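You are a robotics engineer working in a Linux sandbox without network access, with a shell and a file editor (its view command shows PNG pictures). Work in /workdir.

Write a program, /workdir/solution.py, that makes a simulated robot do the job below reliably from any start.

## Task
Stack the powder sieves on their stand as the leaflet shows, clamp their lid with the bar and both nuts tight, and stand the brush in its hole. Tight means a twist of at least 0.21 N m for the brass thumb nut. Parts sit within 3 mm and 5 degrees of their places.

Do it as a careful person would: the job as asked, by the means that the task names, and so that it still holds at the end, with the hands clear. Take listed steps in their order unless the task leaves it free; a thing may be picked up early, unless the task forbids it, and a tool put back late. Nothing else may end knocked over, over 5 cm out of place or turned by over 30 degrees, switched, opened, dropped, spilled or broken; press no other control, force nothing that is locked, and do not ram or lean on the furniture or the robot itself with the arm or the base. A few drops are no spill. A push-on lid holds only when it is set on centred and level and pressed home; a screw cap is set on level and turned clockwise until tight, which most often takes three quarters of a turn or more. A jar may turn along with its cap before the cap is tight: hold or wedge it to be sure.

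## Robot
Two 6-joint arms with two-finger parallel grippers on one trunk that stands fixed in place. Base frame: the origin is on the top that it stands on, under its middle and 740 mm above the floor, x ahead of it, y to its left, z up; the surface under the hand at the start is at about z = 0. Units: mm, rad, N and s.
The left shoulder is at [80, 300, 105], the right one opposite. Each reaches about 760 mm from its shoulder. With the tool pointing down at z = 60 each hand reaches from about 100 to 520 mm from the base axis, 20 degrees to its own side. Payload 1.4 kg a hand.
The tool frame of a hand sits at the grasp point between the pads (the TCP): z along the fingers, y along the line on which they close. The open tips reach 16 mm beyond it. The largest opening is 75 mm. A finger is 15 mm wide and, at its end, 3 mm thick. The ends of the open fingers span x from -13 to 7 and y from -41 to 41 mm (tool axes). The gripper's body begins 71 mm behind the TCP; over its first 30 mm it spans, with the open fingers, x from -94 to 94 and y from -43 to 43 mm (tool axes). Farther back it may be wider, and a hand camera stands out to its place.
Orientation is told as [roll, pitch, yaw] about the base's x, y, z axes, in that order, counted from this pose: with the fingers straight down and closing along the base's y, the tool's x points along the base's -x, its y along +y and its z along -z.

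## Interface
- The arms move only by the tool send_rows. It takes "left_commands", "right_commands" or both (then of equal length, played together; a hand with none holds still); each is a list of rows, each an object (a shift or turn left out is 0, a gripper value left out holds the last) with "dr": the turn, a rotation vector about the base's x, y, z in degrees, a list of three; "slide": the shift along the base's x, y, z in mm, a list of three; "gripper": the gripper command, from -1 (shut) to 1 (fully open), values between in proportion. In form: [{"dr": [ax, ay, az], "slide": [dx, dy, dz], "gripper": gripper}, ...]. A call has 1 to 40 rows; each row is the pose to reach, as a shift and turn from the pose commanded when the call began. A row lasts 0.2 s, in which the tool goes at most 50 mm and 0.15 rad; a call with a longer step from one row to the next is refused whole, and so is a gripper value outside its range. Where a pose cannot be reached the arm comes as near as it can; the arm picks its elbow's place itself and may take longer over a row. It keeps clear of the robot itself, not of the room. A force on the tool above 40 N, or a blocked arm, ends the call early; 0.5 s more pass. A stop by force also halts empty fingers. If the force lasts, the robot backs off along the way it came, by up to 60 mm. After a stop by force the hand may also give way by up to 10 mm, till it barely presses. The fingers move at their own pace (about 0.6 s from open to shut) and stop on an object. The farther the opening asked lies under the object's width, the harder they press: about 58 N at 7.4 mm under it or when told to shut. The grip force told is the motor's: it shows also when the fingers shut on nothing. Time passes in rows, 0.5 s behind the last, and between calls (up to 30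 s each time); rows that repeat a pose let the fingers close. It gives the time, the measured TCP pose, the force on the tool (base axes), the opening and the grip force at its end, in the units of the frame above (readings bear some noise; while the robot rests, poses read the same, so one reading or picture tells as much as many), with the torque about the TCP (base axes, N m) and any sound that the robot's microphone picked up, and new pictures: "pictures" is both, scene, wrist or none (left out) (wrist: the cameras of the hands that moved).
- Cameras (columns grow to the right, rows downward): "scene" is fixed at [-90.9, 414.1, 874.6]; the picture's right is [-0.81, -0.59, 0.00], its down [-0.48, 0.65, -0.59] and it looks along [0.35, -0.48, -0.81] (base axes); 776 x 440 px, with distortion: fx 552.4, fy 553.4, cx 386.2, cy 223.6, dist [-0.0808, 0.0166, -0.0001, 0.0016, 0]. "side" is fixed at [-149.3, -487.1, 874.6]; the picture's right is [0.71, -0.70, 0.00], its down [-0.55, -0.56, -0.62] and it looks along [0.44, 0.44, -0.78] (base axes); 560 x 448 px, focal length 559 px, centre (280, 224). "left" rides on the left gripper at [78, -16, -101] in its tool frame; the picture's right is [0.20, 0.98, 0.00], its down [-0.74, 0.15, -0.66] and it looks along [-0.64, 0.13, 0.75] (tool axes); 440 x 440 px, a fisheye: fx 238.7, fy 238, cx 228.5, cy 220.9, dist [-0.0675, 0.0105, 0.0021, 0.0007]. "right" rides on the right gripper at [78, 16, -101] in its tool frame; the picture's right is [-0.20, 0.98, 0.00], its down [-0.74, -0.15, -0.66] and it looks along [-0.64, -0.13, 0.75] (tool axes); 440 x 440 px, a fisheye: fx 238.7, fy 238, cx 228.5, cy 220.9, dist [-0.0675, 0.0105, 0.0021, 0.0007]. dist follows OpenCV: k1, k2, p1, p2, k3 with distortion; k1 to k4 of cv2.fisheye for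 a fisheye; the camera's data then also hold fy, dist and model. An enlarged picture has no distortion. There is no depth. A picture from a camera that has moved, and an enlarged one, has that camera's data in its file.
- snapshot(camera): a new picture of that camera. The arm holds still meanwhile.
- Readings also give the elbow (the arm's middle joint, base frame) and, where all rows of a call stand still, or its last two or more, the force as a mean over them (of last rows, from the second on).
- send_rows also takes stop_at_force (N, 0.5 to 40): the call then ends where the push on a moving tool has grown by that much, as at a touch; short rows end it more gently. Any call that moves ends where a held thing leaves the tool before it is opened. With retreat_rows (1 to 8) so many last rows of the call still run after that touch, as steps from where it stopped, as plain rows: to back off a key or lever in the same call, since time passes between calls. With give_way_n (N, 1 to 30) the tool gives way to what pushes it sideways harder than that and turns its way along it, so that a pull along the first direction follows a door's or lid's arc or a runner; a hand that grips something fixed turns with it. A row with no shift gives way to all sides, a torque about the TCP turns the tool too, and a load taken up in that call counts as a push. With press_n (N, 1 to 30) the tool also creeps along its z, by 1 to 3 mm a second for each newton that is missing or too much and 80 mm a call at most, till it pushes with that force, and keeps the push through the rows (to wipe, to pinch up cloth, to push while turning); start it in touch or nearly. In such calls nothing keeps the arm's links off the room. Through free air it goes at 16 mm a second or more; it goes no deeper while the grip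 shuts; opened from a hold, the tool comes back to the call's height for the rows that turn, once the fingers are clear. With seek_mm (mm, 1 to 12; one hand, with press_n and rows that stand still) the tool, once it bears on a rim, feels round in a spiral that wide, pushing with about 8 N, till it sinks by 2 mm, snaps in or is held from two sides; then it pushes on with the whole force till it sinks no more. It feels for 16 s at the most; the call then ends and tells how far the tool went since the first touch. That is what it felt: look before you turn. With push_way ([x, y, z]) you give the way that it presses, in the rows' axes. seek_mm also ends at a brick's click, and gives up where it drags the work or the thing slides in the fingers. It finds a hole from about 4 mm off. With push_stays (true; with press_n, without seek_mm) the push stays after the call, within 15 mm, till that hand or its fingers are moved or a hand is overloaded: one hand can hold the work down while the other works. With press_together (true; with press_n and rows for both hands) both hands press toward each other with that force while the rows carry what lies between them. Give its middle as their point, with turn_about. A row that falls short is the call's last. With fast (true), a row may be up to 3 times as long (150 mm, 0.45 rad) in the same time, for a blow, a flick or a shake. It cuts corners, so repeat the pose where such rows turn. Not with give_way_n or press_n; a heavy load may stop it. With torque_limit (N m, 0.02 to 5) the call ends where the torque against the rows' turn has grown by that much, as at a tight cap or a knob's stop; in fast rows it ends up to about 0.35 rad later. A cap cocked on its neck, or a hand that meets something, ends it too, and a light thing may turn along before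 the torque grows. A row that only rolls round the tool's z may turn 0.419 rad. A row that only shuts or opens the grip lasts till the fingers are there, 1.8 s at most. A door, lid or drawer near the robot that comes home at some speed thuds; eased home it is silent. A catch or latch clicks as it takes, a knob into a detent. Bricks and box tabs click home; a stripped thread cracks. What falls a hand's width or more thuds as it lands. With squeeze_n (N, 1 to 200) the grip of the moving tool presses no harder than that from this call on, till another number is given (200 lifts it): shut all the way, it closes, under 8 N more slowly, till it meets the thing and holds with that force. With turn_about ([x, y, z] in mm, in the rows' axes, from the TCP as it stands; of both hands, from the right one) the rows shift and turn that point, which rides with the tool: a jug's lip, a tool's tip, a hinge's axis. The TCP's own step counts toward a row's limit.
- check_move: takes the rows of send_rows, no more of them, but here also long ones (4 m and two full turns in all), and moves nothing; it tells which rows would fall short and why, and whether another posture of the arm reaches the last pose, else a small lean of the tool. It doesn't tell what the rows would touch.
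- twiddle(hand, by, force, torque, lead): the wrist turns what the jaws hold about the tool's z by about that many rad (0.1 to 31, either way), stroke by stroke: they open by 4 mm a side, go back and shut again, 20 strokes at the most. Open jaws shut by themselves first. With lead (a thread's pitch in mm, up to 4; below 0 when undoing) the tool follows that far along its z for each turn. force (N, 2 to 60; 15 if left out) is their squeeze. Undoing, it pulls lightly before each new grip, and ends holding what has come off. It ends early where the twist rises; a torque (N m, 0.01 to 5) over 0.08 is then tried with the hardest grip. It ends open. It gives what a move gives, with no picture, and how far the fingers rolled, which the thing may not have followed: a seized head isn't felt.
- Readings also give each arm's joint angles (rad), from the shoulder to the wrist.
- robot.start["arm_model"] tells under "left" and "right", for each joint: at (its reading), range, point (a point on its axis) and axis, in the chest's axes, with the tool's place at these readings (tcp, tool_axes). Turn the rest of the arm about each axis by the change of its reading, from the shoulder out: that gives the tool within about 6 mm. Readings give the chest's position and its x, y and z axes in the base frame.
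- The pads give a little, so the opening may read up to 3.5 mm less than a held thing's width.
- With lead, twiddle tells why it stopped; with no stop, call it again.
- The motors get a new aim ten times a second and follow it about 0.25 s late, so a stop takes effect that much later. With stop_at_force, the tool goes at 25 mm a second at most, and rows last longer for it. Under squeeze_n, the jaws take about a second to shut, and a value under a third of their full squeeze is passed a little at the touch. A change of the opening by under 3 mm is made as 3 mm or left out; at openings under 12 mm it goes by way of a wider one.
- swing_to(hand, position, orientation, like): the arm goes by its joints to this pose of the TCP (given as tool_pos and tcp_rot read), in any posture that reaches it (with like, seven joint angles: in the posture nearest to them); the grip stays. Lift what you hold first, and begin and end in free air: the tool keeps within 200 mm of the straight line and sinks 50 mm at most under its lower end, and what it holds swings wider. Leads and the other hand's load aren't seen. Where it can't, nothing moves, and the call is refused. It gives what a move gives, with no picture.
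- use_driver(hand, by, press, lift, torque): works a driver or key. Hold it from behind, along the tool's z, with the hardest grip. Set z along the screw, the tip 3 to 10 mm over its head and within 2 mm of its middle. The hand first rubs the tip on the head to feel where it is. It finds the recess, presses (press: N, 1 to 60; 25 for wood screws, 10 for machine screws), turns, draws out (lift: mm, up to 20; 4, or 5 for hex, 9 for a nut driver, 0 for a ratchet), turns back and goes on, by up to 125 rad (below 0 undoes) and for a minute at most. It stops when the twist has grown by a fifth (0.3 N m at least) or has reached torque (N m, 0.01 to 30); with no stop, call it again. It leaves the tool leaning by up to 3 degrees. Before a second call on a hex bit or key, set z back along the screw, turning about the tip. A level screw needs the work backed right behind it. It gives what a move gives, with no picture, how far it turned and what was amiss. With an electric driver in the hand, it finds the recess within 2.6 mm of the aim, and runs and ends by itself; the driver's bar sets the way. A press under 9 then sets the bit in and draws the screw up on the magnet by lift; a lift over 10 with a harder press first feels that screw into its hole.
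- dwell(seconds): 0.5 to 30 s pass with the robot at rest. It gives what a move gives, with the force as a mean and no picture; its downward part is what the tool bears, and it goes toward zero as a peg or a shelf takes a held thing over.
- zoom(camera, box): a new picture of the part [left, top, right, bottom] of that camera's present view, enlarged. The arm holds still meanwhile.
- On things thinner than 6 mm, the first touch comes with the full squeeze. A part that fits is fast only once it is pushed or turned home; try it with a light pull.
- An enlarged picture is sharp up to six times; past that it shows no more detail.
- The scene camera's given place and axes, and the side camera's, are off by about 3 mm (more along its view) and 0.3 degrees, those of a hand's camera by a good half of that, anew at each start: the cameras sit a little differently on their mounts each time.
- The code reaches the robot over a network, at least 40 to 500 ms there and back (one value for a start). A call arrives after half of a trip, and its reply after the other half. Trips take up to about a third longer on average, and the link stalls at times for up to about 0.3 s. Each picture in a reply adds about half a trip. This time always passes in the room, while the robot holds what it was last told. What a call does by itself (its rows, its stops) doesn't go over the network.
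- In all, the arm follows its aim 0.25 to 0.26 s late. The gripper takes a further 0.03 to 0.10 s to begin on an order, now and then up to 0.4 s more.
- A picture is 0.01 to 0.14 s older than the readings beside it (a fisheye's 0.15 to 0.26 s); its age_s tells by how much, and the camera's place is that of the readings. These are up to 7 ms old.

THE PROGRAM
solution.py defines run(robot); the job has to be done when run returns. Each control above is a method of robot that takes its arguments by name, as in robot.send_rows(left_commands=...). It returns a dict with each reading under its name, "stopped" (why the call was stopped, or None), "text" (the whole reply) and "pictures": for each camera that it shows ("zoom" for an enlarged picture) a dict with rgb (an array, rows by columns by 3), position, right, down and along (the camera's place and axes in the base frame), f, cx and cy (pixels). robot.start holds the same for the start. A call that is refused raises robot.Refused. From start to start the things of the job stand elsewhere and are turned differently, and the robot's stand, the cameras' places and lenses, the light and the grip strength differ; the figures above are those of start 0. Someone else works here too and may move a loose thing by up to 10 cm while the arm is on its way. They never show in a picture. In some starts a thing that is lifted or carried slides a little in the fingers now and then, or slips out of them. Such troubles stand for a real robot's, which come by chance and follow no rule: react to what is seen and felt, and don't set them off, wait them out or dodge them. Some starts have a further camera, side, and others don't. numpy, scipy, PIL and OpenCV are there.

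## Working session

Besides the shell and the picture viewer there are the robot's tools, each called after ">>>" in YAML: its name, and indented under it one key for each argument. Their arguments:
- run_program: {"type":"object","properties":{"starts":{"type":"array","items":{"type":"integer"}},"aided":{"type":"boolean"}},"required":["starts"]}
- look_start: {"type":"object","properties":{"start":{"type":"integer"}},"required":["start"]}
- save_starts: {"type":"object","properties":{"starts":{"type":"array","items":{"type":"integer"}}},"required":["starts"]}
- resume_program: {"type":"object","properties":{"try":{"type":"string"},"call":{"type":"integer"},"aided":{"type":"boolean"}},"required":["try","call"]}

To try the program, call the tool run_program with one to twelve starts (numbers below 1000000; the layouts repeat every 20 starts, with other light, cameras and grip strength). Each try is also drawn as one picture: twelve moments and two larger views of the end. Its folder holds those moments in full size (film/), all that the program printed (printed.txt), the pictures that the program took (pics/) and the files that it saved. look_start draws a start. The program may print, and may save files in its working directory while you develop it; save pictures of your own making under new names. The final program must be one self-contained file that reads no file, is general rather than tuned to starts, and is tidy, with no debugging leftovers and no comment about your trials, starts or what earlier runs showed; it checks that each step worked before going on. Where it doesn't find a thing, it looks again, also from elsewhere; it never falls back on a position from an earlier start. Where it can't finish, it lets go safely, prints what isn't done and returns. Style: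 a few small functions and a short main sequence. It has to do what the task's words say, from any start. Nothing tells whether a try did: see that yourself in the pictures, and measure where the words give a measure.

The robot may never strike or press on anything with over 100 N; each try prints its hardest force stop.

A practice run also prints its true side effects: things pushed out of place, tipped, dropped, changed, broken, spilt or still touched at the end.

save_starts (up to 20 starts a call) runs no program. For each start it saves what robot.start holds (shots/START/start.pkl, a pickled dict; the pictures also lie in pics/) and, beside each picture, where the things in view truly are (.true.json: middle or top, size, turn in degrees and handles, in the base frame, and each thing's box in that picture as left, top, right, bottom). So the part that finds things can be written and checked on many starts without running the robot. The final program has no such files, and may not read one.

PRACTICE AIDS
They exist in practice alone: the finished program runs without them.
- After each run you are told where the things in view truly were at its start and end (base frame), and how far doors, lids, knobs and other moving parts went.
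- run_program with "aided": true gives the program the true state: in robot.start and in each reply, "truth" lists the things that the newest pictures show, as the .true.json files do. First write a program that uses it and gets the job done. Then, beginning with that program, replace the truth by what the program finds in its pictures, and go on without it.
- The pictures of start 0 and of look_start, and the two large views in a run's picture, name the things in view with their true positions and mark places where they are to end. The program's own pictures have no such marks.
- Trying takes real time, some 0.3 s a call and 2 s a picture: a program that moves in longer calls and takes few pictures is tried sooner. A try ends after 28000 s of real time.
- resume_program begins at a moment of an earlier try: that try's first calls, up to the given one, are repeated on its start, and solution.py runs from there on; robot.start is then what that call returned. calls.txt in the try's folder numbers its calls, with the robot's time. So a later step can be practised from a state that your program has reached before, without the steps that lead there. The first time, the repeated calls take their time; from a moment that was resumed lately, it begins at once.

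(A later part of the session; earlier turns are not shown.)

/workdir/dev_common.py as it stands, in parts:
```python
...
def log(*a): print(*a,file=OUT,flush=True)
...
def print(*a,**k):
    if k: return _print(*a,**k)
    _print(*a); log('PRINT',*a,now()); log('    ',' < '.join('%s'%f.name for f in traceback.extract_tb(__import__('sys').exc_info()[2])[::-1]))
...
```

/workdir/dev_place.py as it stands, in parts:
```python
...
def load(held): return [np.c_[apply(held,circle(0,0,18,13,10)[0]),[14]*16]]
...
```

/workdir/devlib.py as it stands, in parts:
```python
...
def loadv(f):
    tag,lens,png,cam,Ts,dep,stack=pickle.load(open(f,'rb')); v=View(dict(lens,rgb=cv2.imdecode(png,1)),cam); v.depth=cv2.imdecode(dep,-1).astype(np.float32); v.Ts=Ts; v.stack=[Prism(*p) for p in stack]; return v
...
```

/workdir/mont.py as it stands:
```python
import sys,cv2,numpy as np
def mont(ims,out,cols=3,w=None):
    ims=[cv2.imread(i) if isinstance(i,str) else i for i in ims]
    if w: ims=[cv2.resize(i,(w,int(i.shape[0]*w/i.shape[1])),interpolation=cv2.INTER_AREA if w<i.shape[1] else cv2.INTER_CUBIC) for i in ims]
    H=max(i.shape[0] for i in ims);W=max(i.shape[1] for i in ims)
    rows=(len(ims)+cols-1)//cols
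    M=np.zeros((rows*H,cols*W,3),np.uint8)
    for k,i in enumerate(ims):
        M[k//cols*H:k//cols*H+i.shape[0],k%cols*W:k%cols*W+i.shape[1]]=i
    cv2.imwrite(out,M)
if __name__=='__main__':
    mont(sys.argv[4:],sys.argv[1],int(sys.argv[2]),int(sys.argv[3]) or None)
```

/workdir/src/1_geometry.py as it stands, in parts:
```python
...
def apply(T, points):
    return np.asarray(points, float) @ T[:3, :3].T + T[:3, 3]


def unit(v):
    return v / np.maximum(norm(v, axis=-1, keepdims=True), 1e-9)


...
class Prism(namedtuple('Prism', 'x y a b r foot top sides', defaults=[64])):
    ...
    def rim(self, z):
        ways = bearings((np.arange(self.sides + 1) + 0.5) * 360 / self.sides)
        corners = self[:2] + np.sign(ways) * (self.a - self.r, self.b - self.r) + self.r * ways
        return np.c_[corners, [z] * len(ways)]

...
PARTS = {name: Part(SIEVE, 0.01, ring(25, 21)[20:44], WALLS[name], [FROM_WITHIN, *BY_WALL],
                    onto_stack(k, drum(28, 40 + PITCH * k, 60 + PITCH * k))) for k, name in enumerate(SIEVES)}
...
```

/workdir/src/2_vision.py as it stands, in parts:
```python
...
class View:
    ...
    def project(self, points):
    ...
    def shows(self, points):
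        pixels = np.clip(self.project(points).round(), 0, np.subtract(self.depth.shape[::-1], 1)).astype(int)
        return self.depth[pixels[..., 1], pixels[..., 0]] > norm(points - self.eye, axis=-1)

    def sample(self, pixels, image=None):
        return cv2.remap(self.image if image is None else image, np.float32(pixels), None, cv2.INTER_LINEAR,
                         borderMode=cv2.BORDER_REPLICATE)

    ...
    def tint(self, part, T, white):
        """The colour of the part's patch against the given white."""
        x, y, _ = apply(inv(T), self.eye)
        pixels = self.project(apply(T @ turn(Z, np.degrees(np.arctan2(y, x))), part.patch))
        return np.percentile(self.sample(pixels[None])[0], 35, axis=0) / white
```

```bash
cd /workdir && cat src/7_job.py dev_common.py dev_first.py devlib.py
```

```text
# ---------------------------------------------------------------- tightening

LEAD, TWIST, STROKE_LEAN = 1.25, 0.3, 45


class Turner:
    """A hand that turns a nut clockwise stroke by stroke, and holds it from its own side in between."""

    def __init__(self, room, arm, name):
        self.arm, self.hand, self.rest = arm, grasp(BY_FLATS, STROKE_LEAN), max(arm.sign, 0)
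        goal, yaws, arm.drift = PARTS[name].route.goal, np.arange(-90, 11, 5) * arm.sign, pose()
        yaws = yaws[arm.joints([goal @ turn(Z, yaw) @ self.hand for yaw in yaws])[1] > 0.07][:19]
        self.yaws, self.strokes, self.stops = np.array([yaws.max(), yaws.min()]), 0, 0
        nut = close_in(room, name, arm, BY_FLATS, STROKE_LEAN, goal @ turn(Z, yaws.mean()))
        self.places = np.array([nut[:3, 3]] * 2)
        self.regrip(self.rest)

    def share(self):
        """How far the hand is along its stroke."""
        T = self.arm.tool() @ inv(self.hand)
        return np.interp(-np.degrees(np.arctan2(T[1, 0], T[0, 0])), -self.yaws, (0, 1))

    def nut(self, share):
        weights = np.array([1 - share, share])
        return pose(weights @ self.places) @ turn(Z, weights @ self.yaws)

    def height(self):
        return self.places[:, 2].mean()

    def look(self):
        """Now and then, measure where the nut is from this end of the stroke."""
        if self.strokes % 5 < 1:
            share = self.share()
            nut, weights = self.nut(share), np.array([1 - share, share])
            seen = see(self.arm, NUT, nut, (2, 2, 2, 0.02, 0.02, 0.15))
            self.places += np.outer(weights / (weights @ weights), (seen - nut)[:3, 3])

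    def swing(self, share, **options):
        poses = [self.nut(k) @ self.hand for k in np.linspace(self.share(), share, 9)[1:]]
        return self.arm.follow(self.arm.joints(poses)[0], **options)

    def regrip(self, share):
        if abs(self.share() - share) > 0.05 or not self.arm.holds():
            self.arm.grip(BY_FLATS.free)
            self.look()
            self.swing(share)
            self.look()
            self.arm.settle(self.nut(share) @ self.hand, 1.5)
            self.arm.grip(0, squeeze_n=22)
        if not self.arm.holds():
            raise Trouble('the grip missed the nut')

    def stroke(self):
        self.regrip(0)
        stopped = self.swing(1, torque_limit=TWIST)
        self.places[:, 2] -= LEAD * self.share() * np.ptp(self.yaws) / 360
        self.stops = self.stops + 1 if stopped and self.height() < THREAD_TOP - 4.5 else 0
        if stopped:
            self.arm.grip(BY_FLATS.free)
        self.regrip(self.rest)
        self.strokes += 1


def tighten(room, _):
    """Run both nuts down by turns, so that the bar stays level, till each has twice stopped the hand."""
    turners = [Turner(room, arm, name) for arm, name in zip(room.arms, NUTS)]
    for _ in range(100):
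        turner = min(turners, key=lambda turner: (turner.stops, -turner.height()))
        if turner.stops == 2:
            break
        turner.stroke()
    for turner in turners:
        turner.arm.grip(BY_FLATS.free)
        turner.swing(0.5)
        turner.arm.back_out()
        room.park(turner.arm)
    return min(turner.stops for turner in turners) == 2


# ---------------------------------------------------------------- the job

def clear_hands(room):
    """Back out, lay down what is still held, and bring both hands out of the way."""
    for arm in room.arms:
        if arm.load and not arm.holds():
            room.last_seen, arm.load = arm.tool()[:3, 3], None
        if arm.trail and not arm.load:
            arm.grip(arm.manner.free)
        arm.back_out()
        if arm.load:
            set_down(room, arm)
    room.park(*room.arms)


def install(room, name):
    """Take a part a step nearer to its place; tells whether it is there."""
    find(room)
    T, route = room.things[name], PARTS[name].route
    if in_place(name, T):
        del room.things[name]
        room.loose.remove(name)
        room.stack += route.prisms
        return True
    choice = plan(room, name, T, route) or plan(room, name, T)
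    if not choice:
        raise Trouble('it cannot be taken where it lies')
    take(room, name, *choice[:-1])
    if choice.goal is not None:
        put(room, choice.arm, choice.goal)


def persist(room, step, name):
    """Repeat a step, each time from clear hands, till it tells that it is done."""
    for _ in range(10):
        try:
            clear_hands(room)
            if step(room, name):
                return
        except (Trouble, room.robot.Refused) as trouble:
            print(f'{name}: {trouble}')
            if name in room.things:
                room.last_seen = room.things.pop(name)[:3, 3]
    raise Trouble(f'{name}: given up')


def run(robot):
    room = Room(robot)
    steps = [(install, name) for name in PARTS]
    steps.insert(-1, (tighten, 'tightening the nuts'))
    try:
        for arm in room.arms:
            find_stand(arm)
        while steps:
            persist(room, *steps[0])
            del steps[0]
    except (Trouble, robot.Refused) as trouble:
        print(f'{trouble}; not done:', ', '.join(name for _, name in steps))
        with suppress(Trouble, robot.Refused):
            clear_hands(room)


# ======== dev
import pickle, os, traceback, time
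np.set_printoptions(precision=1,suppress=True,linewidth=190)
OUT=open('log.txt','w')
VIEWS=[]; G={'calls':0,'truth':[],'clock':0,'S':np.zeros(3)}
def log(*a): print(*a,file=OUT,flush=True)
def now(): return '[t%.0f c%d cpu%.0f %s]'%(G['clock'],G['calls'],time.process_time(),time.strftime('%H:%M'))
def vec(T): return np.r_[T[:3,3],np.degrees(rotvec(T[:3,:3]))]
class Proxy:
    def __init__(s,r): s.r=r; s.start=r.start; s.Refused=r.Refused
    def __getattr__(s,n):
        def f(**k):
            G['calls']+=1
            try: rep=getattr(s.r,n)(**k)
            except s.r.Refused as e: log('  REFUSED',n,str(e)[:200]); raise
            if n in('zoom','snapshot'): G['truth']=rep.get('truth') or []
            G['clock']=rep.get('clock',G['clock'])
            return rep
        return f
def keep(v,tag,items=()):
    im=v.lens['rgb'][:,:,::-1].copy()
    im[v.depth<9e3]=im[v.depth<9e3]*.8+(30,0,0)
    for shape,T in items:
        for p in v.outline(shape,T)[1]: cv2.circle(im,(int(p[0]*16),int(p[1]*16)),10,(255,0,255),-1,cv2.LINE_AA,4)
    n=len(VIEWS); VIEWS.append(tag); cv2.imwrite('o%03d_%s.jpg'%(n,tag),im,[1,80])
    pickle.dump((tag,{k:x for k,x in v.lens.items() if k!='rgb'},cv2.imencode('.png',v.lens['rgb'])[1],v.camera,[i[1] for i in items],cv2.imencode('.png',np.uint16(v.depth))[1],[tuple(p) for p in G['room'].stack] if 'room' in G else []),open('o%03d_%s.pkl'%(n,tag),'wb')); return n
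NAMES={'steel sieve pan':'pan','sieve lid':'lid','clamp bar':'bar','sieve brush':'brush','brass thumb nut':'nut','sieve stand':'stand'}
def short(t): return NAMES.get(t['name'],t['name'].split()[0] if 'powder' in t['name'] else None)
def tagof(shape): return {id(SIEVE):'sieve',id(LID):'lid',id(NUT):'nut',id(BAR):'bar',id(BRUSH):'brush'}.get(id(shape),'stand')
def truly(tag,at=None):
    c=[(short(t),np.array(t['centre'])-G['S']-(0,-15*(tag=='stand'),t['size'][2]/2),t['tilt'],t['yaw']) for t in G['truth'] if short(t)==tag or tag=='sieve' and short(t) in SIEVES]
    if not c: return ''
    n,p,ti,y=min(c,key=lambda c:0 if at is None else norm(c[1]-at)); return 'TRUE %s %s t%d y%d'%(n,p,ti,y)
def note(a): return [l for l in a.reply['text'].split('\n') if not l.startswith(('left','right','chest','clock','truth')) and l]
_send=Arm.send
def _logged(self,*a,**k):
    try: return _send(self,*a,**k)
    finally:
        if note(self): log('  NOTE',self.side,str(note(self))[:300],'F',self.force,'gap',self.gap,'at',self.tool()[:3,3],now())
        if 'torque_limit' in k: log('   stroke',self.side,vec(self.tool()@inv(grasp(BY_FLATS,STROKE_LEAN))),'F',self.force,self.reply[self.side+'_moment'],self.gap)
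Arm.send=_logged
_grip=Arm.grip
def _g(self,gap,**k):
    _grip(self,gap,**k)
    if k.get('squeeze_n')==200: log('   grip',self.gap,self.reply[self.side+'_grasp_force'],'F',self.force)
Arm.grip=_g
_search=View.search
def _s(self,shape,T,slack,frame=None,tries=8):
    T2,share=_search(self,shape,T,slack,frame,tries); F=T if frame is None else frame
    if self.lens.get('model')!='fisheye':
        n=keep(self,G['eye'][0]+tagof(shape),[(shape,T2)])
        log('   see',n,G['eye'][0],tagof(shape),'d',vec(inv(F)@T2@inv(T)@F),'%.2f'%share,'at',T2[:3,3],'t%.0f'%tilt(T2),truly(tagof(shape),T2[:3,3]))
    return T2,share
View.search=_s
_look=Arm.look
def _l(self,points=None,margin=0):
    G['eye']=self.side; v=_look(self,points,margin)
    if points is None: log(' view',keep(v,self.side[0]+'wide'),self.side,self.tool()[:3,3],now())
    return v
Arm.look=_l
_learn=Arm.learn
def _le(self,T):
    _learn(self,T); log('  learn',self.side,vec(T),'off',np.degrees(self.offsets),self.base+G['S'])
Arm.learn=_le
def wrap(name,after):
    f=globals()[name]
    def g(*a,**k):
        r=f(*a,**k); after(r,*a,**k); return r
    globals()[name]=g
wrap('cross_check',lambda T,room,arm,keys: log('  fused',vec(T),truly(tagof(PARTS[arm.load].shape),T[:3,3]),'F',arm.force))
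wrap('pick_out',lambda r,room,*a: log('  lost',room.lost()))
wrap('plan',lambda p,room,name,T,route=None: log(' plan',name,T[:3,3],'t%.0f'%tilt(T),'route' if route else 'relay',p and (p.arm.side,p.grip.spot,p.lean,int(vec(p.start)[5]),p.goal is not None and int(vec(p.goal)[5])),now()))
wrap('let_go',lambda r,room,arm: log('  let go',now()))
wrap('watch',lambda r,room,arm,p,o: log('  watch from',(arm.other.tool()@arm.mount)[:3,3]-p,now()))
_print=print
def print(*a,**k):
    if k: return _print(*a,**k)
    _print(*a); log('PRINT',*a,now()); log('    ',' < '.join('%s'%f.name for f in traceback.extract_tb(__import__('sys').exc_info()[2])[::-1]))
_persist=persist
def persist(room,step,name):
    G['room']=room; save(room,name.replace(' ','_')); _persist(room,step,name); log('DONE',name,now())
def save(room,tag):
    ds=[{k:(tuple(v) if k=='manner' and v else v) for k,v in a.__dict__.items() if k not in('robot','other')} for a in room.arms]
    pickle.dump((G['S'],ds,{k:([tuple(p) for p in v] if k=='stack' else v) for k,v in room.__dict__.items() if k not in('arms','robot')}),open('state_%s.pkl'%tag,'wb')); log('SAVED',tag,now())
def restore(robot,path):
    G['S'],ds,rd=pickle.load(open('/workdir/runs/'+path,'rb')); room=Room.__new__(Room); room.arms=[]; room.robot=robot
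    for d in ds:
        a=Arm.__new__(Arm); a.__dict__.update(d); a.robot=robot; a.manner=a.manner and Grip(*a.manner); room.arms.append(a)
    room.arms[0].other,room.arms[1].other=room.arms[1],room.arms[0]
    room.__dict__.update(rd); room.stack=[Prism(*p) for p in room.stack]; G['room']=room
    return room
_run=run
def run(robot):
    robot=Proxy(robot); G['truth']=tr=robot.start.get('truth',[])
    if tr: G['S']=np.array([t['centre'] for t in tr if t['name']=='sieve stand'][0])*[1,1,0]+[0,15,0]
    log('S',G['S'],[(short(t),*(np.array(t['centre'])-G['S']).astype(int).tolist()) for t in tr if short(t)])
    try: _run(robot)
    except Exception: log(traceback.format_exc()); raise
    finally: log('END',now())
_p2=persist
def persist(room,step,name):
    if name=='blue': raise Trouble('enough')
    _p2(room,step,name)
import pickle,sys,glob,json
exec(''.join(open(f).read() for f in sorted(glob.glob('/workdir/src/*.py'))))
from mont import mont
np.set_printoptions(precision=2,suppress=True,linewidth=170)
def show(v,items,s=2,r=12):
    im=cv2.resize(v.lens['rgb'][:,:,::-1],None,fx=s,fy=s,interpolation=cv2.INTER_CUBIC).copy()
    for shape,T,*c in items:
        u=v.outline(shape,T)[1]
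        for p in (u+.5)*s-.5: cv2.circle(im,(int(p[0]*16),int(p[1]*16)),r,(255,0,255),-1,cv2.LINE_AA,4)
    return im
def loadv(f):
    tag,lens,png,cam,Ts,dep,stack=pickle.load(open(f,'rb')); v=View(dict(lens,rgb=cv2.imdecode(png,1)),cam); v.depth=cv2.imdecode(dep,-1).astype(np.float32); v.Ts=Ts; v.stack=[Prism(*p) for p in stack]; return v
def start_truth(run):
    l=open(run+'/log.txt').readline(); S=np.array(l[3:l.index(']')].split(),float); return S,eval(l[l.index(']')+1:])
```

View /workdir/start0/pics/000_scene.png

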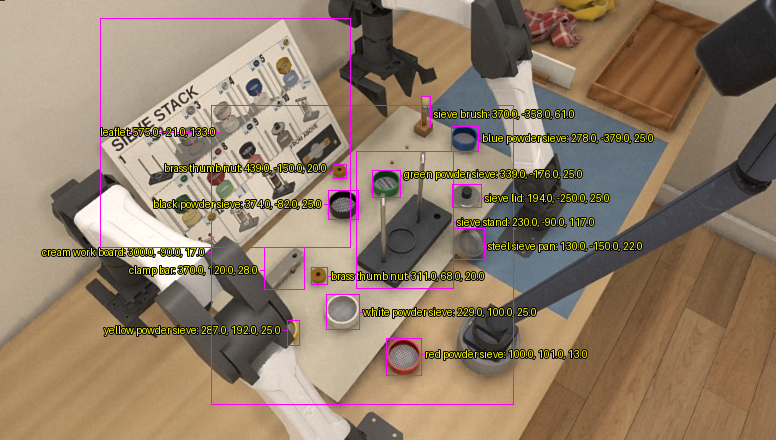

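```bash
cd /workdir && cat t20.py t25.py mont.py truthlib.py && ls runs && ls runs/028_start0 | head -20 && nproc && free -g
```

```text
from devlib import *
import time
from truthlib import truth
exec(open('dev_common.py').read().split('def truly')[0].split("VIEWS=[]")[1].split('return n\n',1)[1].replace('first nut','left nut').replace('second nut','right nut'))
class Fake:
    def __init__(s,i): s.start=pickle.load(open(f'shots/{i}/start.pkl','rb'))
    def check_move(s,**k): return {'text':''}
def setup(i):
    tr=truth(i); S=np.array([t['centre'] for t in tr if t['name']=='sieve stand'][0])*[1,1,0]+[0,15,0]
    room=Room(Fake(i)); room.things=true_things(tr,S)
    if room.things['left nut'][1,3]<room.things['right nut'][1,3]: room.things['left nut'],room.things['right nut']=room.things['right nut'],room.things['left nut']
    for a in room.arms: a.base=-S
    for a in room.arms: a.q=a.joints(a.beside(300,380,280,10,35))[0]
    return room,S
if __name__=='__main__':
  for i in map(int,sys.argv[1:]):
    room,S=setup(i); out=[]; t0=time.time()
    room.loose=list(room.things)
    for name,part in PARTS.items():
        if name in room.things:
            p=plan(room,name,room.things[name],part.route); txt=''
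            if not p:
                p0=plan(room,name,room.things[name])
                for k,r in enumerate(free_spots(room)[:20] if p0 else []):
                    p=best_turns(room,p0.arm,grasp(p0.grip,p0.lean),pose(r),FROM_ABOVE,ROUND,p0.grip.free,[name]) and plan(room,name,pose(r),part.route)
                    if p: txt='RELAY%d(%s%d,%d)'%(k,p0.arm.side[0],p0.lean,p0.grip.spot[1]); break
            out.append('%s:%s'%(name[:5],'%s%s%d/%d'%(txt,p.arm.side[0],p.lean,round(np.degrees(rotvec(p.goal[:3,:3])[2]))) if p else 'NONE'))
            if p:
                a=p.arm; P=along(p.goal,[*part.route.way,(0,0,0)])@grasp(p.grip,p.lean); q0=a.q; a.q=a.joints(P[0])[0]; a.gap=36; tr=room.travel; got=[]
                room.travel=lambda e,T,**k: got.append(T)
                try:
                    pt=p.goal[:3,3]+part.route.hover*Z; watch(room,a,pt,P); r1=pt-(got[0]@a.other.mount)[:3,3]; r2=pt-(P[-1]@a.mount)[:3,3]
                    out[-1]+='<%d,%d,%d>'%(np.degrees(np.arccos(unit(r1[:2])@unit(r2[:2]))),norm(r1),-np.degrees(np.arcsin(unit(r1)[2])))
                except Trouble: out[-1]+='<NOWATCH>'
                room.travel=tr; a.q=q0
            del room.things[name]; room.loose.remove(name)
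        room.stack+=part.route.prisms
    print(i,S[:2],' '.join(out),'%.0fs'%(time.time()-t0),flush=True)
    continue
from devlib import *
import time
class A: pass
HEAD=Shape([drum(6.4,61,73)],[ring(6.1,97)],[drum(5.9,0,23),drum(6.1,73,97),drum(7.6,83,93)],step=1.5,sure=.5)
HEAD=Shape([drum(5.9,24,61),drum(6.4,61,73)],[ring(6.1,97)],[drum(5.9,0,24),drum(6.1,73,97),drum(7.6,83,93)],step=1.5,sure=.5)
part=PARTS['brush']._replace(shape=HEAD); PARTS['brush']=part
rests=[pose()]+[turn(Z,k)@turn(X,5) for k in (0,90,180,270)]*int(sys.argv[1])
for run in sys.argv[2:]:
    S,tr=start_truth(run); c=np.array([t[1:] for t in tr if t[0]=='brush'][0],float)
    room=A(); a=A(); a.base=-S; room.arms=[a]; room.stand=pose(); a.white=np.array([205,190,165]); n=0
    for f in sorted(glob.glob(run+'/o*wide.pkl'))[2:]:
        v=loadv(f); P=apply(pose(c-Z*48),HEAD.points)
        if not v.shows(P).mean()>.9 or norm(c-v.eye)>460: continue
        n+=1
        if n>14: break
        board = table_top(room, 15) + BOARD_TOP * Z
        board = board[(BOARD.distance(board - 99 * Z) < -15) & v.shows(board)]
        if len(board) > 40: a.white = np.percentile(v.sample(v.project(board)[None])[0], 60, axis=0)
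        t0=time.time(); spots=table_top(room,4); poses=resting(room,spots[in_sight(v,spots+25*Z)],rests); scores=v.scan(HEAD,poses); o=[]; t1=time.time()
        for rank in range(60):
            if not scores.max(initial=0)>.15: break
            T=poses[scores.argmax()]; sc=scores.max(); scores[norm(poses[:,:3,3]-T[:3,3],axis=1)<22]=0
            ti=v.tint(part,T,a.white); mm=mismatch('brush',HEAD,ti); ok=norm(apply(T,(0,0,48))-c)<14
            if mm<1 or ok:
                T,sh=v.fit(HEAD,T,(5,5,5,.06,.06,.02),reaches=(4,3,2,2))
                if sh>.4 or ok: o.append('%s r%d sc%.2f mm%.1f sh%.2f'%('TRUE'+str(ti) if ok else 'x',rank,sc,mm,sh))
        print(f[9:20],'sight' if in_sight(v,c[None]-Z*23)[0] else '-','d%.0f el%.2f'%(norm(c-v.eye),unit(v.eye-c)[2]),'%.1f+%.1fs'%(t1-t0,time.time()-t1),'; '.join(o))
import sys,cv2,numpy as np
def mont(ims,out,cols=3,w=None):
    ims=[cv2.imread(i) if isinstance(i,str) else i for i in ims]
    if w: ims=[cv2.resize(i,(w,int(i.shape[0]*w/i.shape[1])),interpolation=cv2.INTER_AREA if w<i.shape[1] else cv2.INTER_CUBIC) for i in ims]
    H=max(i.shape[0] for i in ims);W=max(i.shape[1] for i in ims)
    rows=(len(ims)+cols-1)//cols
    M=np.zeros((rows*H,cols*W,3),np.uint8)
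    for k,i in enumerate(ims):
        M[k//cols*H:k//cols*H+i.shape[0],k%cols*W:k%cols*W+i.shape[1]]=i
    cv2.imwrite(out,M)
if __name__=='__main__':
    mont(sys.argv[4:],sys.argv[1],int(sys.argv[2]),int(sys.argv[3]) or None)
import json,glob
def truth(i):
    d={}
    for f in sorted(glob.glob(f'/workdir/shots/{i}/pics/*.true.json')):
        for t in json.load(open(f))['things']:
            d[(t['name'],tuple(t['centre']) if 'centre' in t else None)]=t
    return list(d.values())
002_start8
003_start8
004_start8
005_start2
005_start7
006_start8
007_start0
007_start3
008_start2
009_start2
010_start2
011_start2
012_start2
013_start2
014_start2
015_start2
016_start2
017_start2
018_start2
019_start2
020_start2
021_start2
022_start2
023_start2
024_start2
025_start2
026_start2
027_start0
027_start4
027_start6
027_start8
028_start0
028_start19
028_start4
028_start6
calls.txt
film
film.png
log.txt
o000_lwide.jpg
o000_lwide.pkl
o001_lstand.jpg
o001_lstand.pkl
o002_rwide.jpg
o002_rwide.pkl
o003_rstand.jpg
o003_rstand.pkl
o004_rwide.jpg
o004_rwide.pkl
o005_rstand.jpg
o005_rstand.pkl
o006_rwide.jpg
o006_rwide.pkl
o007_rsieve.jpg
o007_rsieve.pkl
2
               total        used        free      shared  buff/cache   available
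Mem:               3           0           3           0           0           3
Swap:              0           0           0
```

```bash
cd /workdir && for s in 0 4 6 19; do grep -E "^(DONE|END|PRINT|SAVED| plan)" runs/028_start$s/log.txt | cut -c1-130; echo; done; python3 -c "
import pickle; s=pickle.load(open('shots/0/start.pkl','rb')); print([k for k in s])"
```

```text
SAVED pan [t12 c8 cpu4 21:34]
 plan pan [-95.8 -74.8  10.1] t25 route ('left', (0, 0, 26), 35, -132, 0) [t99 c80 cpu25 21:35]
DONE pan [t201 c151 cpu35 21:37]
SAVED white [t201 c151 cpu35 21:37]
 plan white [ -2.2 174.   12.8] t0 route ('right', (0, 0, 26), 5, 149, 0) [t201 c152 cpu36 21:37]
PRINT white: there is no free way [t277 c204 cpu48 21:38]
PRINT white: row 1 steps farther than a row can; nothing moved [t307 c227 cpu52 21:38]
PRINT white: row 1 steps farther than a row can; nothing moved [t307 c230 cpu53 21:38]
PRINT white: row 1 steps farther than a row can; nothing moved [t307 c233 cpu53 21:38]
PRINT white: row 1 steps farther than a row can; nothing moved [t307 c236 cpu53 21:38]
PRINT white: row 1 steps farther than a row can; nothing moved [t307 c239 cpu53 21:38]
PRINT white: row 1 steps farther than a row can; nothing moved [t307 c242 cpu54 21:38]
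PRINT white: row 1 steps farther than a row can; nothing moved [t307 c245 cpu54 21:38]
PRINT white: row 1 steps farther than a row can; nothing moved [t307 c248 cpu54 21:38]
PRINT white: given up; not done: white, blue, yellow, green, red, black, lid, bar, left nut, right nut, tightening the nuts, brush
END [t307 c251 cpu54 21:38]

SAVED pan [t12 c8 cpu3 21:34]
PRINT pan: not found: brush [t225 c225 cpu36 21:37]
PRINT pan: not found: brush [t386 c360 cpu57 21:39]
PRINT pan: not found:  [t577 c496 cpu78 21:41]
 plan pan [-117.8  269.7    4.5] t16 route None [t593 c507 cpu80 21:42]
 plan pan [-117.8  269.7    4.5] t16 relay None [t593 c509 cpu82 21:42]
PRINT pan: it cannot be taken where it lies [t593 c509 cpu82 21:42]
 plan pan [-111.3  267.7    5.9] t16 route None [t605 c517 cpu84 21:42]
 plan pan [-111.3  267.7    5.9] t16 relay ('left', (0, -26, 26), -30, 44, False) [t605 c518 cpu85 21:42]
PRINT pan: there is no room for the hand [t605 c518 cpu85 21:42]
 plan pan [ -93.  -246.4   11.7] t26 route None [t615 c526 cpu86 21:42]
 plan pan [ -93.  -246.4   11.7] t26 relay ('right', (0, 26, 26), -30, 14, False) [t615 c527 cpu88 21:42]
 plan pan [ 128.8 -108.1   12. ] t0 route None [t635 c541 cpu89 21:42]
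 plan pan [ 93.8 -38.1  12. ] t0 route None [t635 c541 cpu89 21:42]
 plan pan [93.8 -3.1 12. ] t0 route None [t635 c541 cpu90 21:42]
 plan pan [ 93.8 -73.1  12. ] t0 route None [t635 c541 cpu90 21:42]
 plan pan [ -11.2 -178.1   12. ] t0 route None [t635 c541 cpu91 21:42]
 plan pan [128.8 -73.1  12. ] t0 route None [t635 c541 cpu92 21:42]
 plan pan [ -46.2 -178.1   12. ] t0 route None [t635 c541 cpu92 21:42]
 plan pan [ 128.8 -143.1   12. ] t0 route None [t635 c541 cpu93 21:42]
 plan pan [93.8 31.9 12. ] t0 route None [t635 c541 cpu93 21:42]
 plan pan [ 163.8 -108.1   12. ] t0 route None [t635 c541 cpu94 21:42]
 plan pan [  93.8 -108.1   12. ] t0 route None [t635 c541 cpu94 21:42]
 plan pan [  93.8 -143.1   12. ] t0 route None [t635 c541 cpu95 21:42]
 plan pan [93.8 66.9 12. ] t0 route None [t635 c541 cpu95 21:42]
 plan pan [ -46.2 -213.1   12. ] t0 route None [t635 c541 cpu96 21:42]
 plan pan [ 163.8 -143.1   12. ] t0 route None [t635 c541 cpu96 21:42]
 plan pan [128.8  -3.1  12. ] t0 route None [t635 c541 cpu97 21:42]
 plan pan [-46.2 171.9  12. ] t0 route None [t635 c541 cpu98 21:42]
 plan pan [128.8  31.9  12. ] t0 route None [t635 c541 cpu98 21:42]
 plan pan [-46.2 136.9  12. ] t0 route None [t635 c541 cpu99 21:42]
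 plan pan [ 163.8 -178.1   12. ] t0 route None [t635 c541 cpu99 21:42]
PRINT pan: stopped in row 20 (right hand): the held thing left the tool; the commanded pose is now the measured one [t652 c544 cpu
 plan pan [138.  -86.2   9.9] t0 route None [t665 c555 cpu101 21:43]
 plan pan [138.  -86.2   9.9] t0 relay ('right', (0, 26, 26), -30, -75, False) [t665 c556 cpu102 21:43]
 plan pan [ 128.8 -108.1   12. ] t0 route None [t695 c579 cpu103 21:43]
 plan pan [ 93.8 -73.1  12. ] t0 route None [t695 c579 cpu104 21:43]
 plan pan [ -11.2 -178.1   12. ] t0 route None [t695 c579 cpu105 21:43]
 plan pan [128.8 -73.1  12. ] t0 route None [t695 c579 cpu105 21:43]
 plan pan [ -46.2 -178.1   12. ] t0 route None [t695 c579 cpu106 21:43]
 plan pan [ 128.8 -143.1   12. ] t0 route None [t695 c579 cpu107 21:43]
 plan pan [ 163.8 -108.1   12. ] t0 route None [t695 c579 cpu107 21:43]
 plan pan [  93.8 -108.1   12. ] t0 route None [t695 c579 cpu108 21:43]
 plan pan [  93.8 -143.1   12. ] t0 route None [t695 c579 cpu109 21:43]
 plan pan [ -46.2 -213.1   12. ] t0 route None [t695 c579 cpu109 21:43]
 plan pan [ 163.8 -143.1   12. ] t0 route None [t695 c579 cpu110 21:43]
 plan pan [ 163.8 -178.1   12. ] t0 route None [t695 c579 cpu110 21:43]
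 plan pan [ 129.8 -107.6    7.6] t0 route ('right', (0, 0, 26), 35, 120, 0) [t728 c598 cpu111 21:43]
DONE pan [t839 c675 cpu122 21:45]
SAVED white [t839 c675 cpu122 21:45]
 plan white [-114.1  268.1    6.2] t16 route None [t839 c675 cpu123 21:45]
 plan white [-114.1  268.1    6.2] t16 relay ('left', (0, -26, 26), -30, 44, False) [t839 c676 cpu124 21:45]
PRINT white: there is no room for the hand [t839 c676 cpu124 21:45]
 plan white [-110.4  268.2    7.2] t16 route None [t846 c681 cpu126 21:45]
 plan white [-110.4  268.2    7.2] t16 relay ('left', (0, -26, 26), -30, 44, False) [t846 c682 cpu128 21:45]
 plan white [ 128.8 -108.1   12. ] t0 route ('right', (0, 0, 26), 5, 45, 0) [t870 c700 cpu129 21:45]
 plan white [ 93.8 -38.1  12. ] t0 route ('right', (0, 0, 26), 5, 105, 0) [t870 c702 cpu130 21:45]
 plan white [ 90.3 -38.2  11.7] t1 route ('left', (0, 0, 26), 5, 29, 0) [t895 c717 cpu131 21:45]
PRINT white: there is no free way [t938 c747 cpu137 21:46]
 plan white [ 93.8 -38.1  12. ] t0 route ('left', (0, 0, 26), 5, 30, 0) [t938 c748 cpu138 21:46]
 plan white [93.8 -3.1 12. ] t0 route ('left', (0, 0, 26), 5, -135, 0) [t938 c750 cpu144 21:46]
 plan white [ 93.8 -73.1  12. ] t0 route ('left', (0, 0, 26), 5, 60, 0) [t938 c752 cpu150 21:46]
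 plan white [ 92.5 -72.4  12.8] t0 route ('right', (0, 0, 26), 5, 119, 0) [t980 c767 cpu154 21:47]
PRINT white: there is no free way [t1006 c783 cpu161 21:47]
 plan white [ 128.8 -108.1   12. ] t0 route ('right', (0, 0, 26), 5, 60, 0) [t1006 c785 cpu161 21:47]
 plan white [ 125.5 -108.1   33.7] t0 route ('right', (0, 0, 26), 5, 30, 0) [t1042 c802 cpu163 21:48]
DONE white [t1138 c870 cpu173 21:49]
PRINT enough; not done: blue, yellow, green, red, black, lid, bar, left nut, right nut, tightening the nuts, brush [t1138 c870 cpu
END [t1138 c870 cpu173 21:49]

SAVED pan [t12 c8 cpu4 21:34]
 plan pan [-106.  -259.5    5.7] t17 route None [t52 c42 cpu12 21:35]
 plan pan [-106.  -259.5    5.7] t17 relay ('right', (0, -26, 26), -15, 0, False) [t52 c43 cpu14 21:35]
 plan pan [  68.4 -173.4   12. ] t0 route ('left', (0, 0, 26), 35, -30, 0) [t72 c58 cpu15 21:35]
 plan pan [  67.7 -174.    11.7] t0 route ('right', (0, 0, 26), 35, 105, 0) [t98 c74 cpu16 21:35]
DONE pan [t206 c147 cpu27 21:36]
SAVED white [t206 c147 cpu27 21:36]
 plan white [-105.6  -17.8    7.3] t18 route ('left', (0, 0, 26), 5, -14, 0) [t206 c148 cpu28 21:36]
PRINT white: there is no free way [t284 c209 cpu37 21:38]
PRINT white: not found: white [t467 c342 cpu58 21:40]
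PRINT white: not found: white [t643 c482 cpu79 21:42]
 plan white [ 224.3 -164.5   12.9] t40 route None [t693 c525 cpu87 21:43]
 plan white [ 224.3 -164.5   12.9] t40 relay None [t693 c525 cpu88 21:43]
PRINT white: it cannot be taken where it lies [t693 c525 cpu88 21:43]
PRINT white: row 1 steps farther than a row can; nothing moved [t849 c643 cpu103 21:44]
PRINT white: row 1 steps farther than a row can; nothing moved [t849 c646 cpu103 21:44]
PRINT white: row 1 steps farther than a row can; nothing moved [t849 c649 cpu103 21:44]
PRINT white: row 1 steps farther than a row can; nothing moved [t849 c652 cpu103 21:44]
PRINT white: row 1 steps farther than a row can; nothing moved [t849 c655 cpu104 21:44]
PRINT white: given up; not done: white, blue, yellow, green, red, black, lid, bar, left nut, right nut, tightening the nuts, brush
END [t849 c658 cpu104 21:44]

SAVED pan [t13 c8 cpu4 21:34]
 plan pan [-121.4 -137.2    0.3] t0 route ('right', (0, 0, 26), 35, 29, 0) [t144 c106 cpu33 21:36]
DONE pan [t238 c171 cpu40 21:37]
SAVED white [t238 c171 cpu40 21:37]
 plan white [-72.5 134.7  11.2] t0 route ('left', (0, 0, 26), 5, 45, 0) [t238 c172 cpu42 21:37]
PRINT white: there is no free way [t260 c185 cpu45 21:38]
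 plan white [ -4.9 137.7  12. ] t0 route ('left', (0, 0, 26), 5, 15, 0) [t260 c186 cpu46 21:38]
 plan white [ -7.1 138.   11.9] t1 route ('left', (0, 0, 26), 5, -29, 0) [t281 c198 cpu47 21:38]
DONE white [t364 c249 cpu61 21:39]
PRINT enough; not done: blue, yellow, green, red, black, lid, bar, left nut, right nut, tightening the nuts, brush [t364 c249 cpu6
END [t364 c249 cpu61 21:39]

['stopped', 'text', 'clock', 'left_tool_pos', 'left_tcp_rot', 'left_contact_force', 'left_moment', 'left_finger_gap', 'left_grasp_force', 'left_joint angles', 'left_elbow', 'right_tool_pos', 'right_tcp_rot', 'right_contact_force', 'right_moment', 'right_finger_gap', 'right_grasp_force', 'right_joint angles', 'right_elbow', 'chest position', 'chest axes', 'pictures', 'arm_model']
```

```bash
cd /workdir && cat > t26.py <<'E'
from devlib import *
import re
FLOOR=np.array([(x,y,7) for x in range(-20,21,2) for y in range(-20,21,2) if x*x+y*y<21**2],float)
def grain(v,T):
    eye=apply(inv(T),v.eye); rim=FLOOR+(eye-FLOOR)*19/(eye[2]-7)
    P=apply(T,FLOOR[norm(rim[:,:2],axis=1)<22])
    P=P[v.shows(P)] if len(P) else P
    if len(P)<5: return None
    g=v.lens['rgb'].mean(2).astype(np.float32); mm=v.lens['f']/norm(eye)
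    out=[]
    for a,b in ((0.08,.5),(0.15,1.0),(0.3,1.5)):
        d=cv2.GaussianBlur(g,(0,0),a*mm)-cv2.GaussianBlur(g,(0,0),b*mm); e=np.sqrt(cv2.GaussianBlur(d*d,(0,0),mm))
        px=v.project(P)[None]; out.append(np.median(v.sample(px,e))/ (np.median(v.sample(px,g))+10)*100)
    return len(P),mm,np.array(out),np.median(v.sample(px,g))
for run in sys.argv[1:]:
    for l in open(run+'/log.txt'):
        m=re.match(r'   see (\d+) (\w) sieve .*\] ([\d.-]+) at .*TRUE (\w+)',l)
        if m and m[4] in('pan','white') and float(m[3])>.6:
            v=loadv(f'{run}/o{int(m[1]):03d}_{m[2]}sieve.pkl'); T=v.Ts[0]; r=grain(v,T)
            if r: print(run[5:],m[1],m[4].ljust(5),'d%3.0f el%.2f'%(norm(v.eye-T[:3,3]),unit(v.eye-T[:3,3])[2]),'n%d mm%.1f'%r[:2],r[2],int(r[3]),v.tint(PARTS['pan'],T,np.array([205,190,165])))
E
python3 t26.py runs/028_start* | awk '{k=$1 $3; c[k]++; if (c[k]<=5) print}'
```

```text
028_start0 9 white d364 el0.77 n199 mm1.9 [8.77 9.36 4.13] 156 [0.6  0.62 0.62]
028_start0 36 pan   d402 el0.74 n128 mm1.7 [0.58 0.86 0.79] 105 [0.44 0.44 0.47]
028_start0 37 pan   d160 el0.76 n114 mm2.9 [1.01 1.13 1.13] 81 [0.33 0.32 0.34]
028_start0 38 pan   d150 el0.72 n52 mm4.2 [1.28 1.4  2.01] 72 [0.25 0.25 0.25]
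028_start0 54 pan   d292 el0.48 n14 mm4.1 [1.78 3.46 4.66] 108 [0.2  0.2  0.21]
028_start0 55 white d187 el0.87 n269 mm3.4 [14.57  8.92  2.3 ] 105 [0.39 0.4  0.39]
028_start0 56 white d170 el0.84 n250 mm4.4 [17.03  9.14  2.61] 86 [0.31 0.31 0.3 ]
028_start0 57 white d153 el0.79 n214 mm4.4 [17.01  9.05  4.09] 54 [0.24 0.24 0.23]
028_start0 58 white d153 el0.79 n210 mm4.4 [16.92  7.6   1.7 ] 70 [0.27 0.27 0.27]
028_start19 8 white d299 el0.92 n289 mm3.7 [8.2  5.44 1.65] 160 [0.58 0.59 0.58]
028_start19 9 pan   d398 el0.72 n176 mm1.5 [0.43 0.7  0.7 ] 104 [0.43 0.43 0.45]
028_start19 44 pan   d168 el0.63 n114 mm2.8 [0.93 1.12 1.29] 77 [0.29 0.29 0.3 ]
028_start19 45 pan   d152 el0.56 n49 mm4.2 [1.3  1.83 2.94] 68 [0.27 0.27 0.27]
028_start19 62 white d188 el0.88 n271 mm3.4 [5.71 3.94 1.38] 143 [0.45 0.45 0.45]
028_start19 63 white d170 el0.84 n243 mm4.4 [9.02 5.22 2.04] 108 [0.29 0.29 0.29]
028_start19 64 white d152 el0.79 n207 mm4.4 [8.1  5.01 3.47] 56 [0.21 0.2  0.19]
028_start19 65 white d152 el0.78 n205 mm4.4 [8.35 5.05 2.99] 61 [0.29 0.29 0.28]
028_start4 9 pan   d335 el0.85 n80 mm2.0 [1.04 1.38 1.16] 78 [0.25 0.27 0.3 ]
028_start4 14 white d276 el0.95 n242 mm2.8 [21.41 17.79  4.27] 140 [0.53 0.56 0.57]
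028_start4 68 pan   d304 el0.95 n349 mm2.6 [0.79 0.9  0.67] 124 [0.45 0.46 0.48]
028_start4 99 pan   d330 el0.99 n273 mm2.5 [0.93 1.1  0.85] 99 [0.57 0.61 0.69]
028_start4 133 pan   d344 el0.93 n275 mm2.8 [1.16 1.25 0.99] 83 [0.66 0.71 0.79]
028_start4 135 white d326 el0.95 n285 mm2.4 [21.54 20.31  6.61] 140 [0.6  0.63 0.64]
028_start4 137 white d269 el0.99 n296 mm2.7 [22.49 19.54  5.59] 147 [0.7  0.74 0.76]
028_start4 138 pan   d210 el0.82 n239 mm3.6 [0.86 0.84 1.03] 130 [0.26 0.28 0.28]
028_start4 166 white d340 el0.85 n256 mm2.1 [15.68 16.79  7.46] 132 [0.5  0.53 0.54]
028_start4 167 white d210 el0.97 n232 mm3.6 [26.62 15.83  3.33] 97 [0.44 0.46 0.47]
028_start6 11 white d367 el0.88 n174 mm4.5 [12.79  6.33  2.03] 126 [0.52 0.53 0.51]
028_start6 17 pan   d411 el0.80 n117 mm1.3 [0.84 1.53 1.75] 71 [0.24 0.25 0.26]
028_start6 23 pan   d198 el0.85 n294 mm3.4 [0.81 0.92 0.98] 156 [0.17 0.18 0.19]
028_start6 24 pan   d180 el0.83 n260 mm4.2 [0.61 0.64 0.77] 208 [0.14 0.15 0.17]
028_start6 25 pan   d160 el0.81 n293 mm4.1 [0.76 0.87 1.23] 175 [0.12 0.13 0.14]
028_start6 26 pan   d160 el0.94 n294 mm4.1 [1.   0.88 0.91] 118 [0.29 0.31 0.33]
028_start6 45 white d186 el0.68 n273 mm3.3 [22.26 14.3   2.64] 123 [0.35 0.36 0.34]
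028_start6 46 white d168 el0.63 n244 mm4.3 [22.37 11.58  2.68] 115 [0.28 0.28 0.27]
028_start6 47 white d147 el0.57 n185 mm4.4 [23.02 10.95  2.92] 68 [0.19 0.18 0.17]
028_start6 48 white d147 el0.74 n185 mm4.4 [22.47 10.71  2.71] 70 [0.2  0.2  0.19]
```

```bash
cd /workdir && awk '/plan white \[-105/{p=1} p{print; n++} n>48{exit}' runs/028_start6/log.txt | cut -c1-190; grep -n "33.7" runs/028_start4/log.txt | head -3; awk '/t1006 c785/{p=1} p{print; n++} n>9{exit}' runs/028_start4/log.txt | cut -c1-260
```

```text
 plan white [-105.6  -17.8    7.3] t18 route ('left', (0, 0, 26), 5, -14, 0) [t206 c148 cpu28 21:36]
   see 45 l sieve d [-0.8  0.   2.1 -0.5 -0.2 -0.2] 0.88 at [-107.   -17.6    9. ] t18 TRUE white [-109.  -17.    6.] t18 y-101
   see 46 l sieve d [-0.5  0.4 -0.3  0.2  0.   0.3] 0.89 at [-107.3  -17.     8.6] t18 TRUE white [-109.  -17.    6.] t18 y-101
   grip 35.3 0.0 F [0.4 0.7 1.4]
   see 47 l sieve d [ 0.9  0.   2.3 -1.2  5.3  0. ] 0.77 at [-124.2  -16.9   53.2] t13 TRUE white [-124.  -16.   51.] t13 y-102
  watch from [  29.7 -260.1   97.2] [t247 c174 cpu31 21:37]
   see 48 l sieve d [-0.1 -0.  -0.1 -0.2  0.2 -0. ] 0.79 at [-85.3   0.7  76.4] t0 TRUE white [-82.   0.  77.] t0 y-87
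   see 49 l stand d [-1.5  0.9  0.1  0.  -0.1  0.1] 0.78 at [-1.3  0.9  0.1] t0 TRUE stand [ 0.   0.  11.5] t0 y-90
   see 50 l sieve d [-0.1 -0.  -0.3  0.   0.1  0. ] 0.85 at [-0.1  0.1 75.7] t0 TRUE white [ 3.  0. 76.] t0 y-88
   see 51 l stand d [-2.6  0.2  0.1  0.3 -0.1  0. ] 0.77 at [-2.3  0.8  0.1] t0 TRUE stand [ 0.   0.  11.5] t0 y-90
   see 52 r stand d [0.2 0.9 4.6 0.5 0.2 0. ] 0.71 at [-0.2  2.   4.6] t1 TRUE stand [ 0.   0.  11.5] t0 y-90
   see 53 r sieve d [ 0.7 -1.3 -0.6 -0.1 -0.2 -0.2] 0.76 at [ 3.1 -1.6 75.1] t0 TRUE white [ 3.  0. 76.] t0 y-88
  fused [ 3.1 -0.2 75.3 -0.4  0.2 -0.1] TRUE white [ 3.  0. 76.] t0 y-88 F [ 1.1 -2.4  1.6]
   see 54 l sieve d [-0.1  0.  -0.1 -0.   0.1 -0. ] 0.88 at [ 0.   0.1 63.1] t0 TRUE white [ 0.  0. 64.] t0 y-88
   see 55 l stand d [ 0.3  0.2  0.3  0.1  0.1 -0.1] 0.78 at [0.2 0.4 0.3] t0 TRUE stand [ 0.   0.  11.5] t0 y-90
   see 56 r stand d [ 0.1  0.1  0.1  0.  -0.  -0. ] 0.73 at [0.1 0.1 0.1] t0 TRUE stand [ 0.   0.  11.5] t0 y-90
   see 57 r sieve d [ 0.8 -1.4  0.5  0.  -0.3  0. ] 0.74 at [ 0.6 -1.7 63.3] t0 TRUE white [ 0.  0. 64.] t0 y-88
  fused [ 0.6 -0.1 63.1 -0.1 -0.1  0. ] TRUE white [ 0.  0. 64.] t0 y-88 F [-2.9  1.5 -2.2]
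   see 58 l sieve d [-0.1 -0.  -0.3 -0.   0.1 -0. ] 0.87 at [-1.2  0.2 52.8] t0 TRUE white [-1.  1. 54.] t0 y-88
   see 59 l stand d [-0.1 -0.3  0.2 -0.  -0.1 -0.1] 0.82 at [ 0.1 -0.3  0.2] t0 TRUE stand [ 0.   0.  11.5] t0 y-90
   see 60 r stand d [ 0.  -0.2 -0.3 -0.   0.  -0. ] 0.75 at [-0.1 -0.3 -0.3] t0 TRUE stand [ 0.   0.  11.5] t0 y-90
   see 61 r sieve d [ 0.6 -1.6  0.2 -0.1  0.2  0.2] 0.68 at [-0.6 -1.1 52.8] t0 TRUE white [-1.  1. 54.] t0 y-88
  fused [-0.6  0.6 52.7 -0.   0.2  0.2] TRUE white [-1.  1. 54.] t0 y-88 F [ 0.3 -0.2  7. ]
  let go [t284 c207 cpu33 21:38]
   see 62 r sieve d [-0.5 -0.9 -1.3 -0.1 -0.   0.1] 0.69 at [-0.5 -0.9 52.7] t0 TRUE white [-1.  1. 54.] t0 y-88
PRINT white: there is no free way [t284 c209 cpu37 21:38]
     travel < park < clear_hands < persist
 view 63 right [  43.2 -151.8  213.9] [t303 c219 cpu38 21:38]
  lost ['white']
 view 64 left [ 47.6  89.5 222.4] [t308 c223 cpu38 21:38]
  lost ['white']
 view 65 right [ -12.4 -223.9  242.1] [t311 c227 cpu39 21:38]
  lost ['white']
 view 66 left [ 59.1 207.1 197.8] [t316 c231 cpu40 21:38]
  lost ['white']
 view 67 right [  20.9 -530.9  199.6] [t321 c236 cpu40 21:38]
  lost ['white']
 view 68 left [ 17.  221.8 230. ] [t326 c240 cpu41 21:38]
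  lost ['white']
 view 69 right [  44.3 -498.4  218.8] [t330 c244 cpu42 21:38]
  lost ['white']
 view 70 right [  67.  -271.2  211.8] [t335 c248 cpu42 21:38]
   see 71 r sieve d [  2.6 -13.1  14.9  -3.1  -2.4  -0. ] 0.49 at [-13.1  12.2  48.5] t2 TRUE white [-12.   7.  54.] t0 y-98
  lost ['white']
 view 72 right [  43.9 -409.4  218. ] [t339 c254 cpu43 21:38]
  lost ['white']
 view 73 left [-35.  204.2 209.9] [t347 c258 cpu44 21:39]
  lost ['white']
 view 74 right [  72.3 -404.4  167.3] [t355 c262 cpu44 21:39]
238: view 130 right [  25.  -351.8  233.7] [t577 c495 cpu78 21:41]
382: plan white [ 125.5 -108.1   33.7] t0 route ('right', (0, 0, 26), 5, 30, 0) [t1042 c802 cpu163 21:48]
 plan white [ 128.8 -108.1   12. ] t0 route ('right', (0, 0, 26), 5, 60, 0) [t1006 c785 cpu161 21:47]
   see 178 r sieve d [ 0.  -0.2 -0.6 -0.7  0.4  0. ] 0.85 at [ 128.7 -109.1   56.1] t1 TRUE white [ 131. -111.   60.] t1 y36
  NOTE right ["stopped in row 4 (right hand): the force on the tool changed by as much as was asked; the commanded pose now lies on the row's line, as far along as the tool got"] F [-0.4 -0.3  6.6] gap 36.5 at [ 122.7 -105.2   61.2] [t1034 c796 cpu162 21:48]
  let go [t1038 c798 cpu162 21:48]
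 plan white [ 125.5 -108.1   33.7] t0 route ('right', (0, 0, 26), 5, 30, 0) [t1042 c802 cpu163 21:48]
   see 179 r sieve d [  4.3 -10.1   1.4  -0.3   0.1  -0.1] 0.83 at [ 134.3 -114.8   35.1] t0 TRUE white [ 135. -115.   38.] t0 y46
   see 180 r sieve d [ 0.1 -0.6 -0.8 -0.1  0.  -0.1] 0.82 at [ 134.7 -115.3   34.3] t0 TRUE white [ 135. -115.   38.] t0 y46
   grip 35.3 0.0 F [-2.2 -1.1 -1.1]
   see 181 r sieve d [ 0.8  0.4 -0.1  2.4  2.3 -0. ] 0.76 at [ 135.1 -115.3   80.3] t3 TRUE white [ 136. -115.   84.] t3 y49
  watch from [ 51.9 291.7  88.4] [t1092 c832 cpu167 21:48]
```

```bash
cd /workdir && grep -B4 "plan white \[ 224.3" runs/028_start6/log.txt | head -5 | cut -c1-200; for s in 0 4 6 19; do grep -E "see .* (sieve|lid|nut|bar|brush) " runs/028_start$s/log.txt | awk '{print}' | python3 -c "
import sys,re,numpy as np
for l in sys.stdin:
    m=re.match(r'   see (\d+) (\w) (\w+) .*\] ([\d.-]+) at \[(.*?)\] t(\d+) ?(TRUE (\w+) \[(.*?)\])?',l)
    at=np.array(m[5].split(),float); tr=np.array(m[9].split(),float) if m[9] else None
    if (tr is None or np.linalg.norm(at-tr)>16) and float(m[4])>.45: print($s,m[1],m[2],m[3],m[4],at,m[6],tr)
"; done
```

```text
 view 140 right [ -46.2 -196.3  205.4] [t693 c523 cpu86 21:43]
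   see 141 r sieve d [-1.  -3.4  5.9  3.1  0.3  0. ] 0.38 at [-7.9 27.5 38.4] t5 TRUE pan [-12.   8.  34.] t0 y-72
   see 142 r sieve d [-3.7 -0.6  4.5 -0.6 10.4 -0. ] 0.75 at [ 224.3 -164.5   12.9] t40 TRUE green [182.   1.  12.] t0 y124
  lost []
 plan white [ 224.3 -164.5   12.9] t40 route None [t693 c525 cpu87 21:43]
0 12 r bar 0.64 [152.6 285.4  12.9] 40 [140. 195.  24.]
6 130 r sieve 0.48 [209.8 -18.4   7.2] 33 [182.   1.  12.]
6 142 r sieve 0.75 [ 224.3 -164.5   12.9] 40 [182.   1.  12.]
6 147 l sieve 0.47 [-35.5  15.7  24.2] 1 [-12.   8.  34.]
19 25 l bar 0.63 [230.7  70.   14.6] 32 [140. 195.  24.]
```

```bash
cd /workdir && python3 mont.py v/m.jpg 4 360 runs/028_start6/o140_rwide.jpg runs/028_start6/o142_rsieve.jpg runs/028_start0/o012_rbar.jpg runs/028_start19/o025_lbar.jpg
```

```text
(no output)
```

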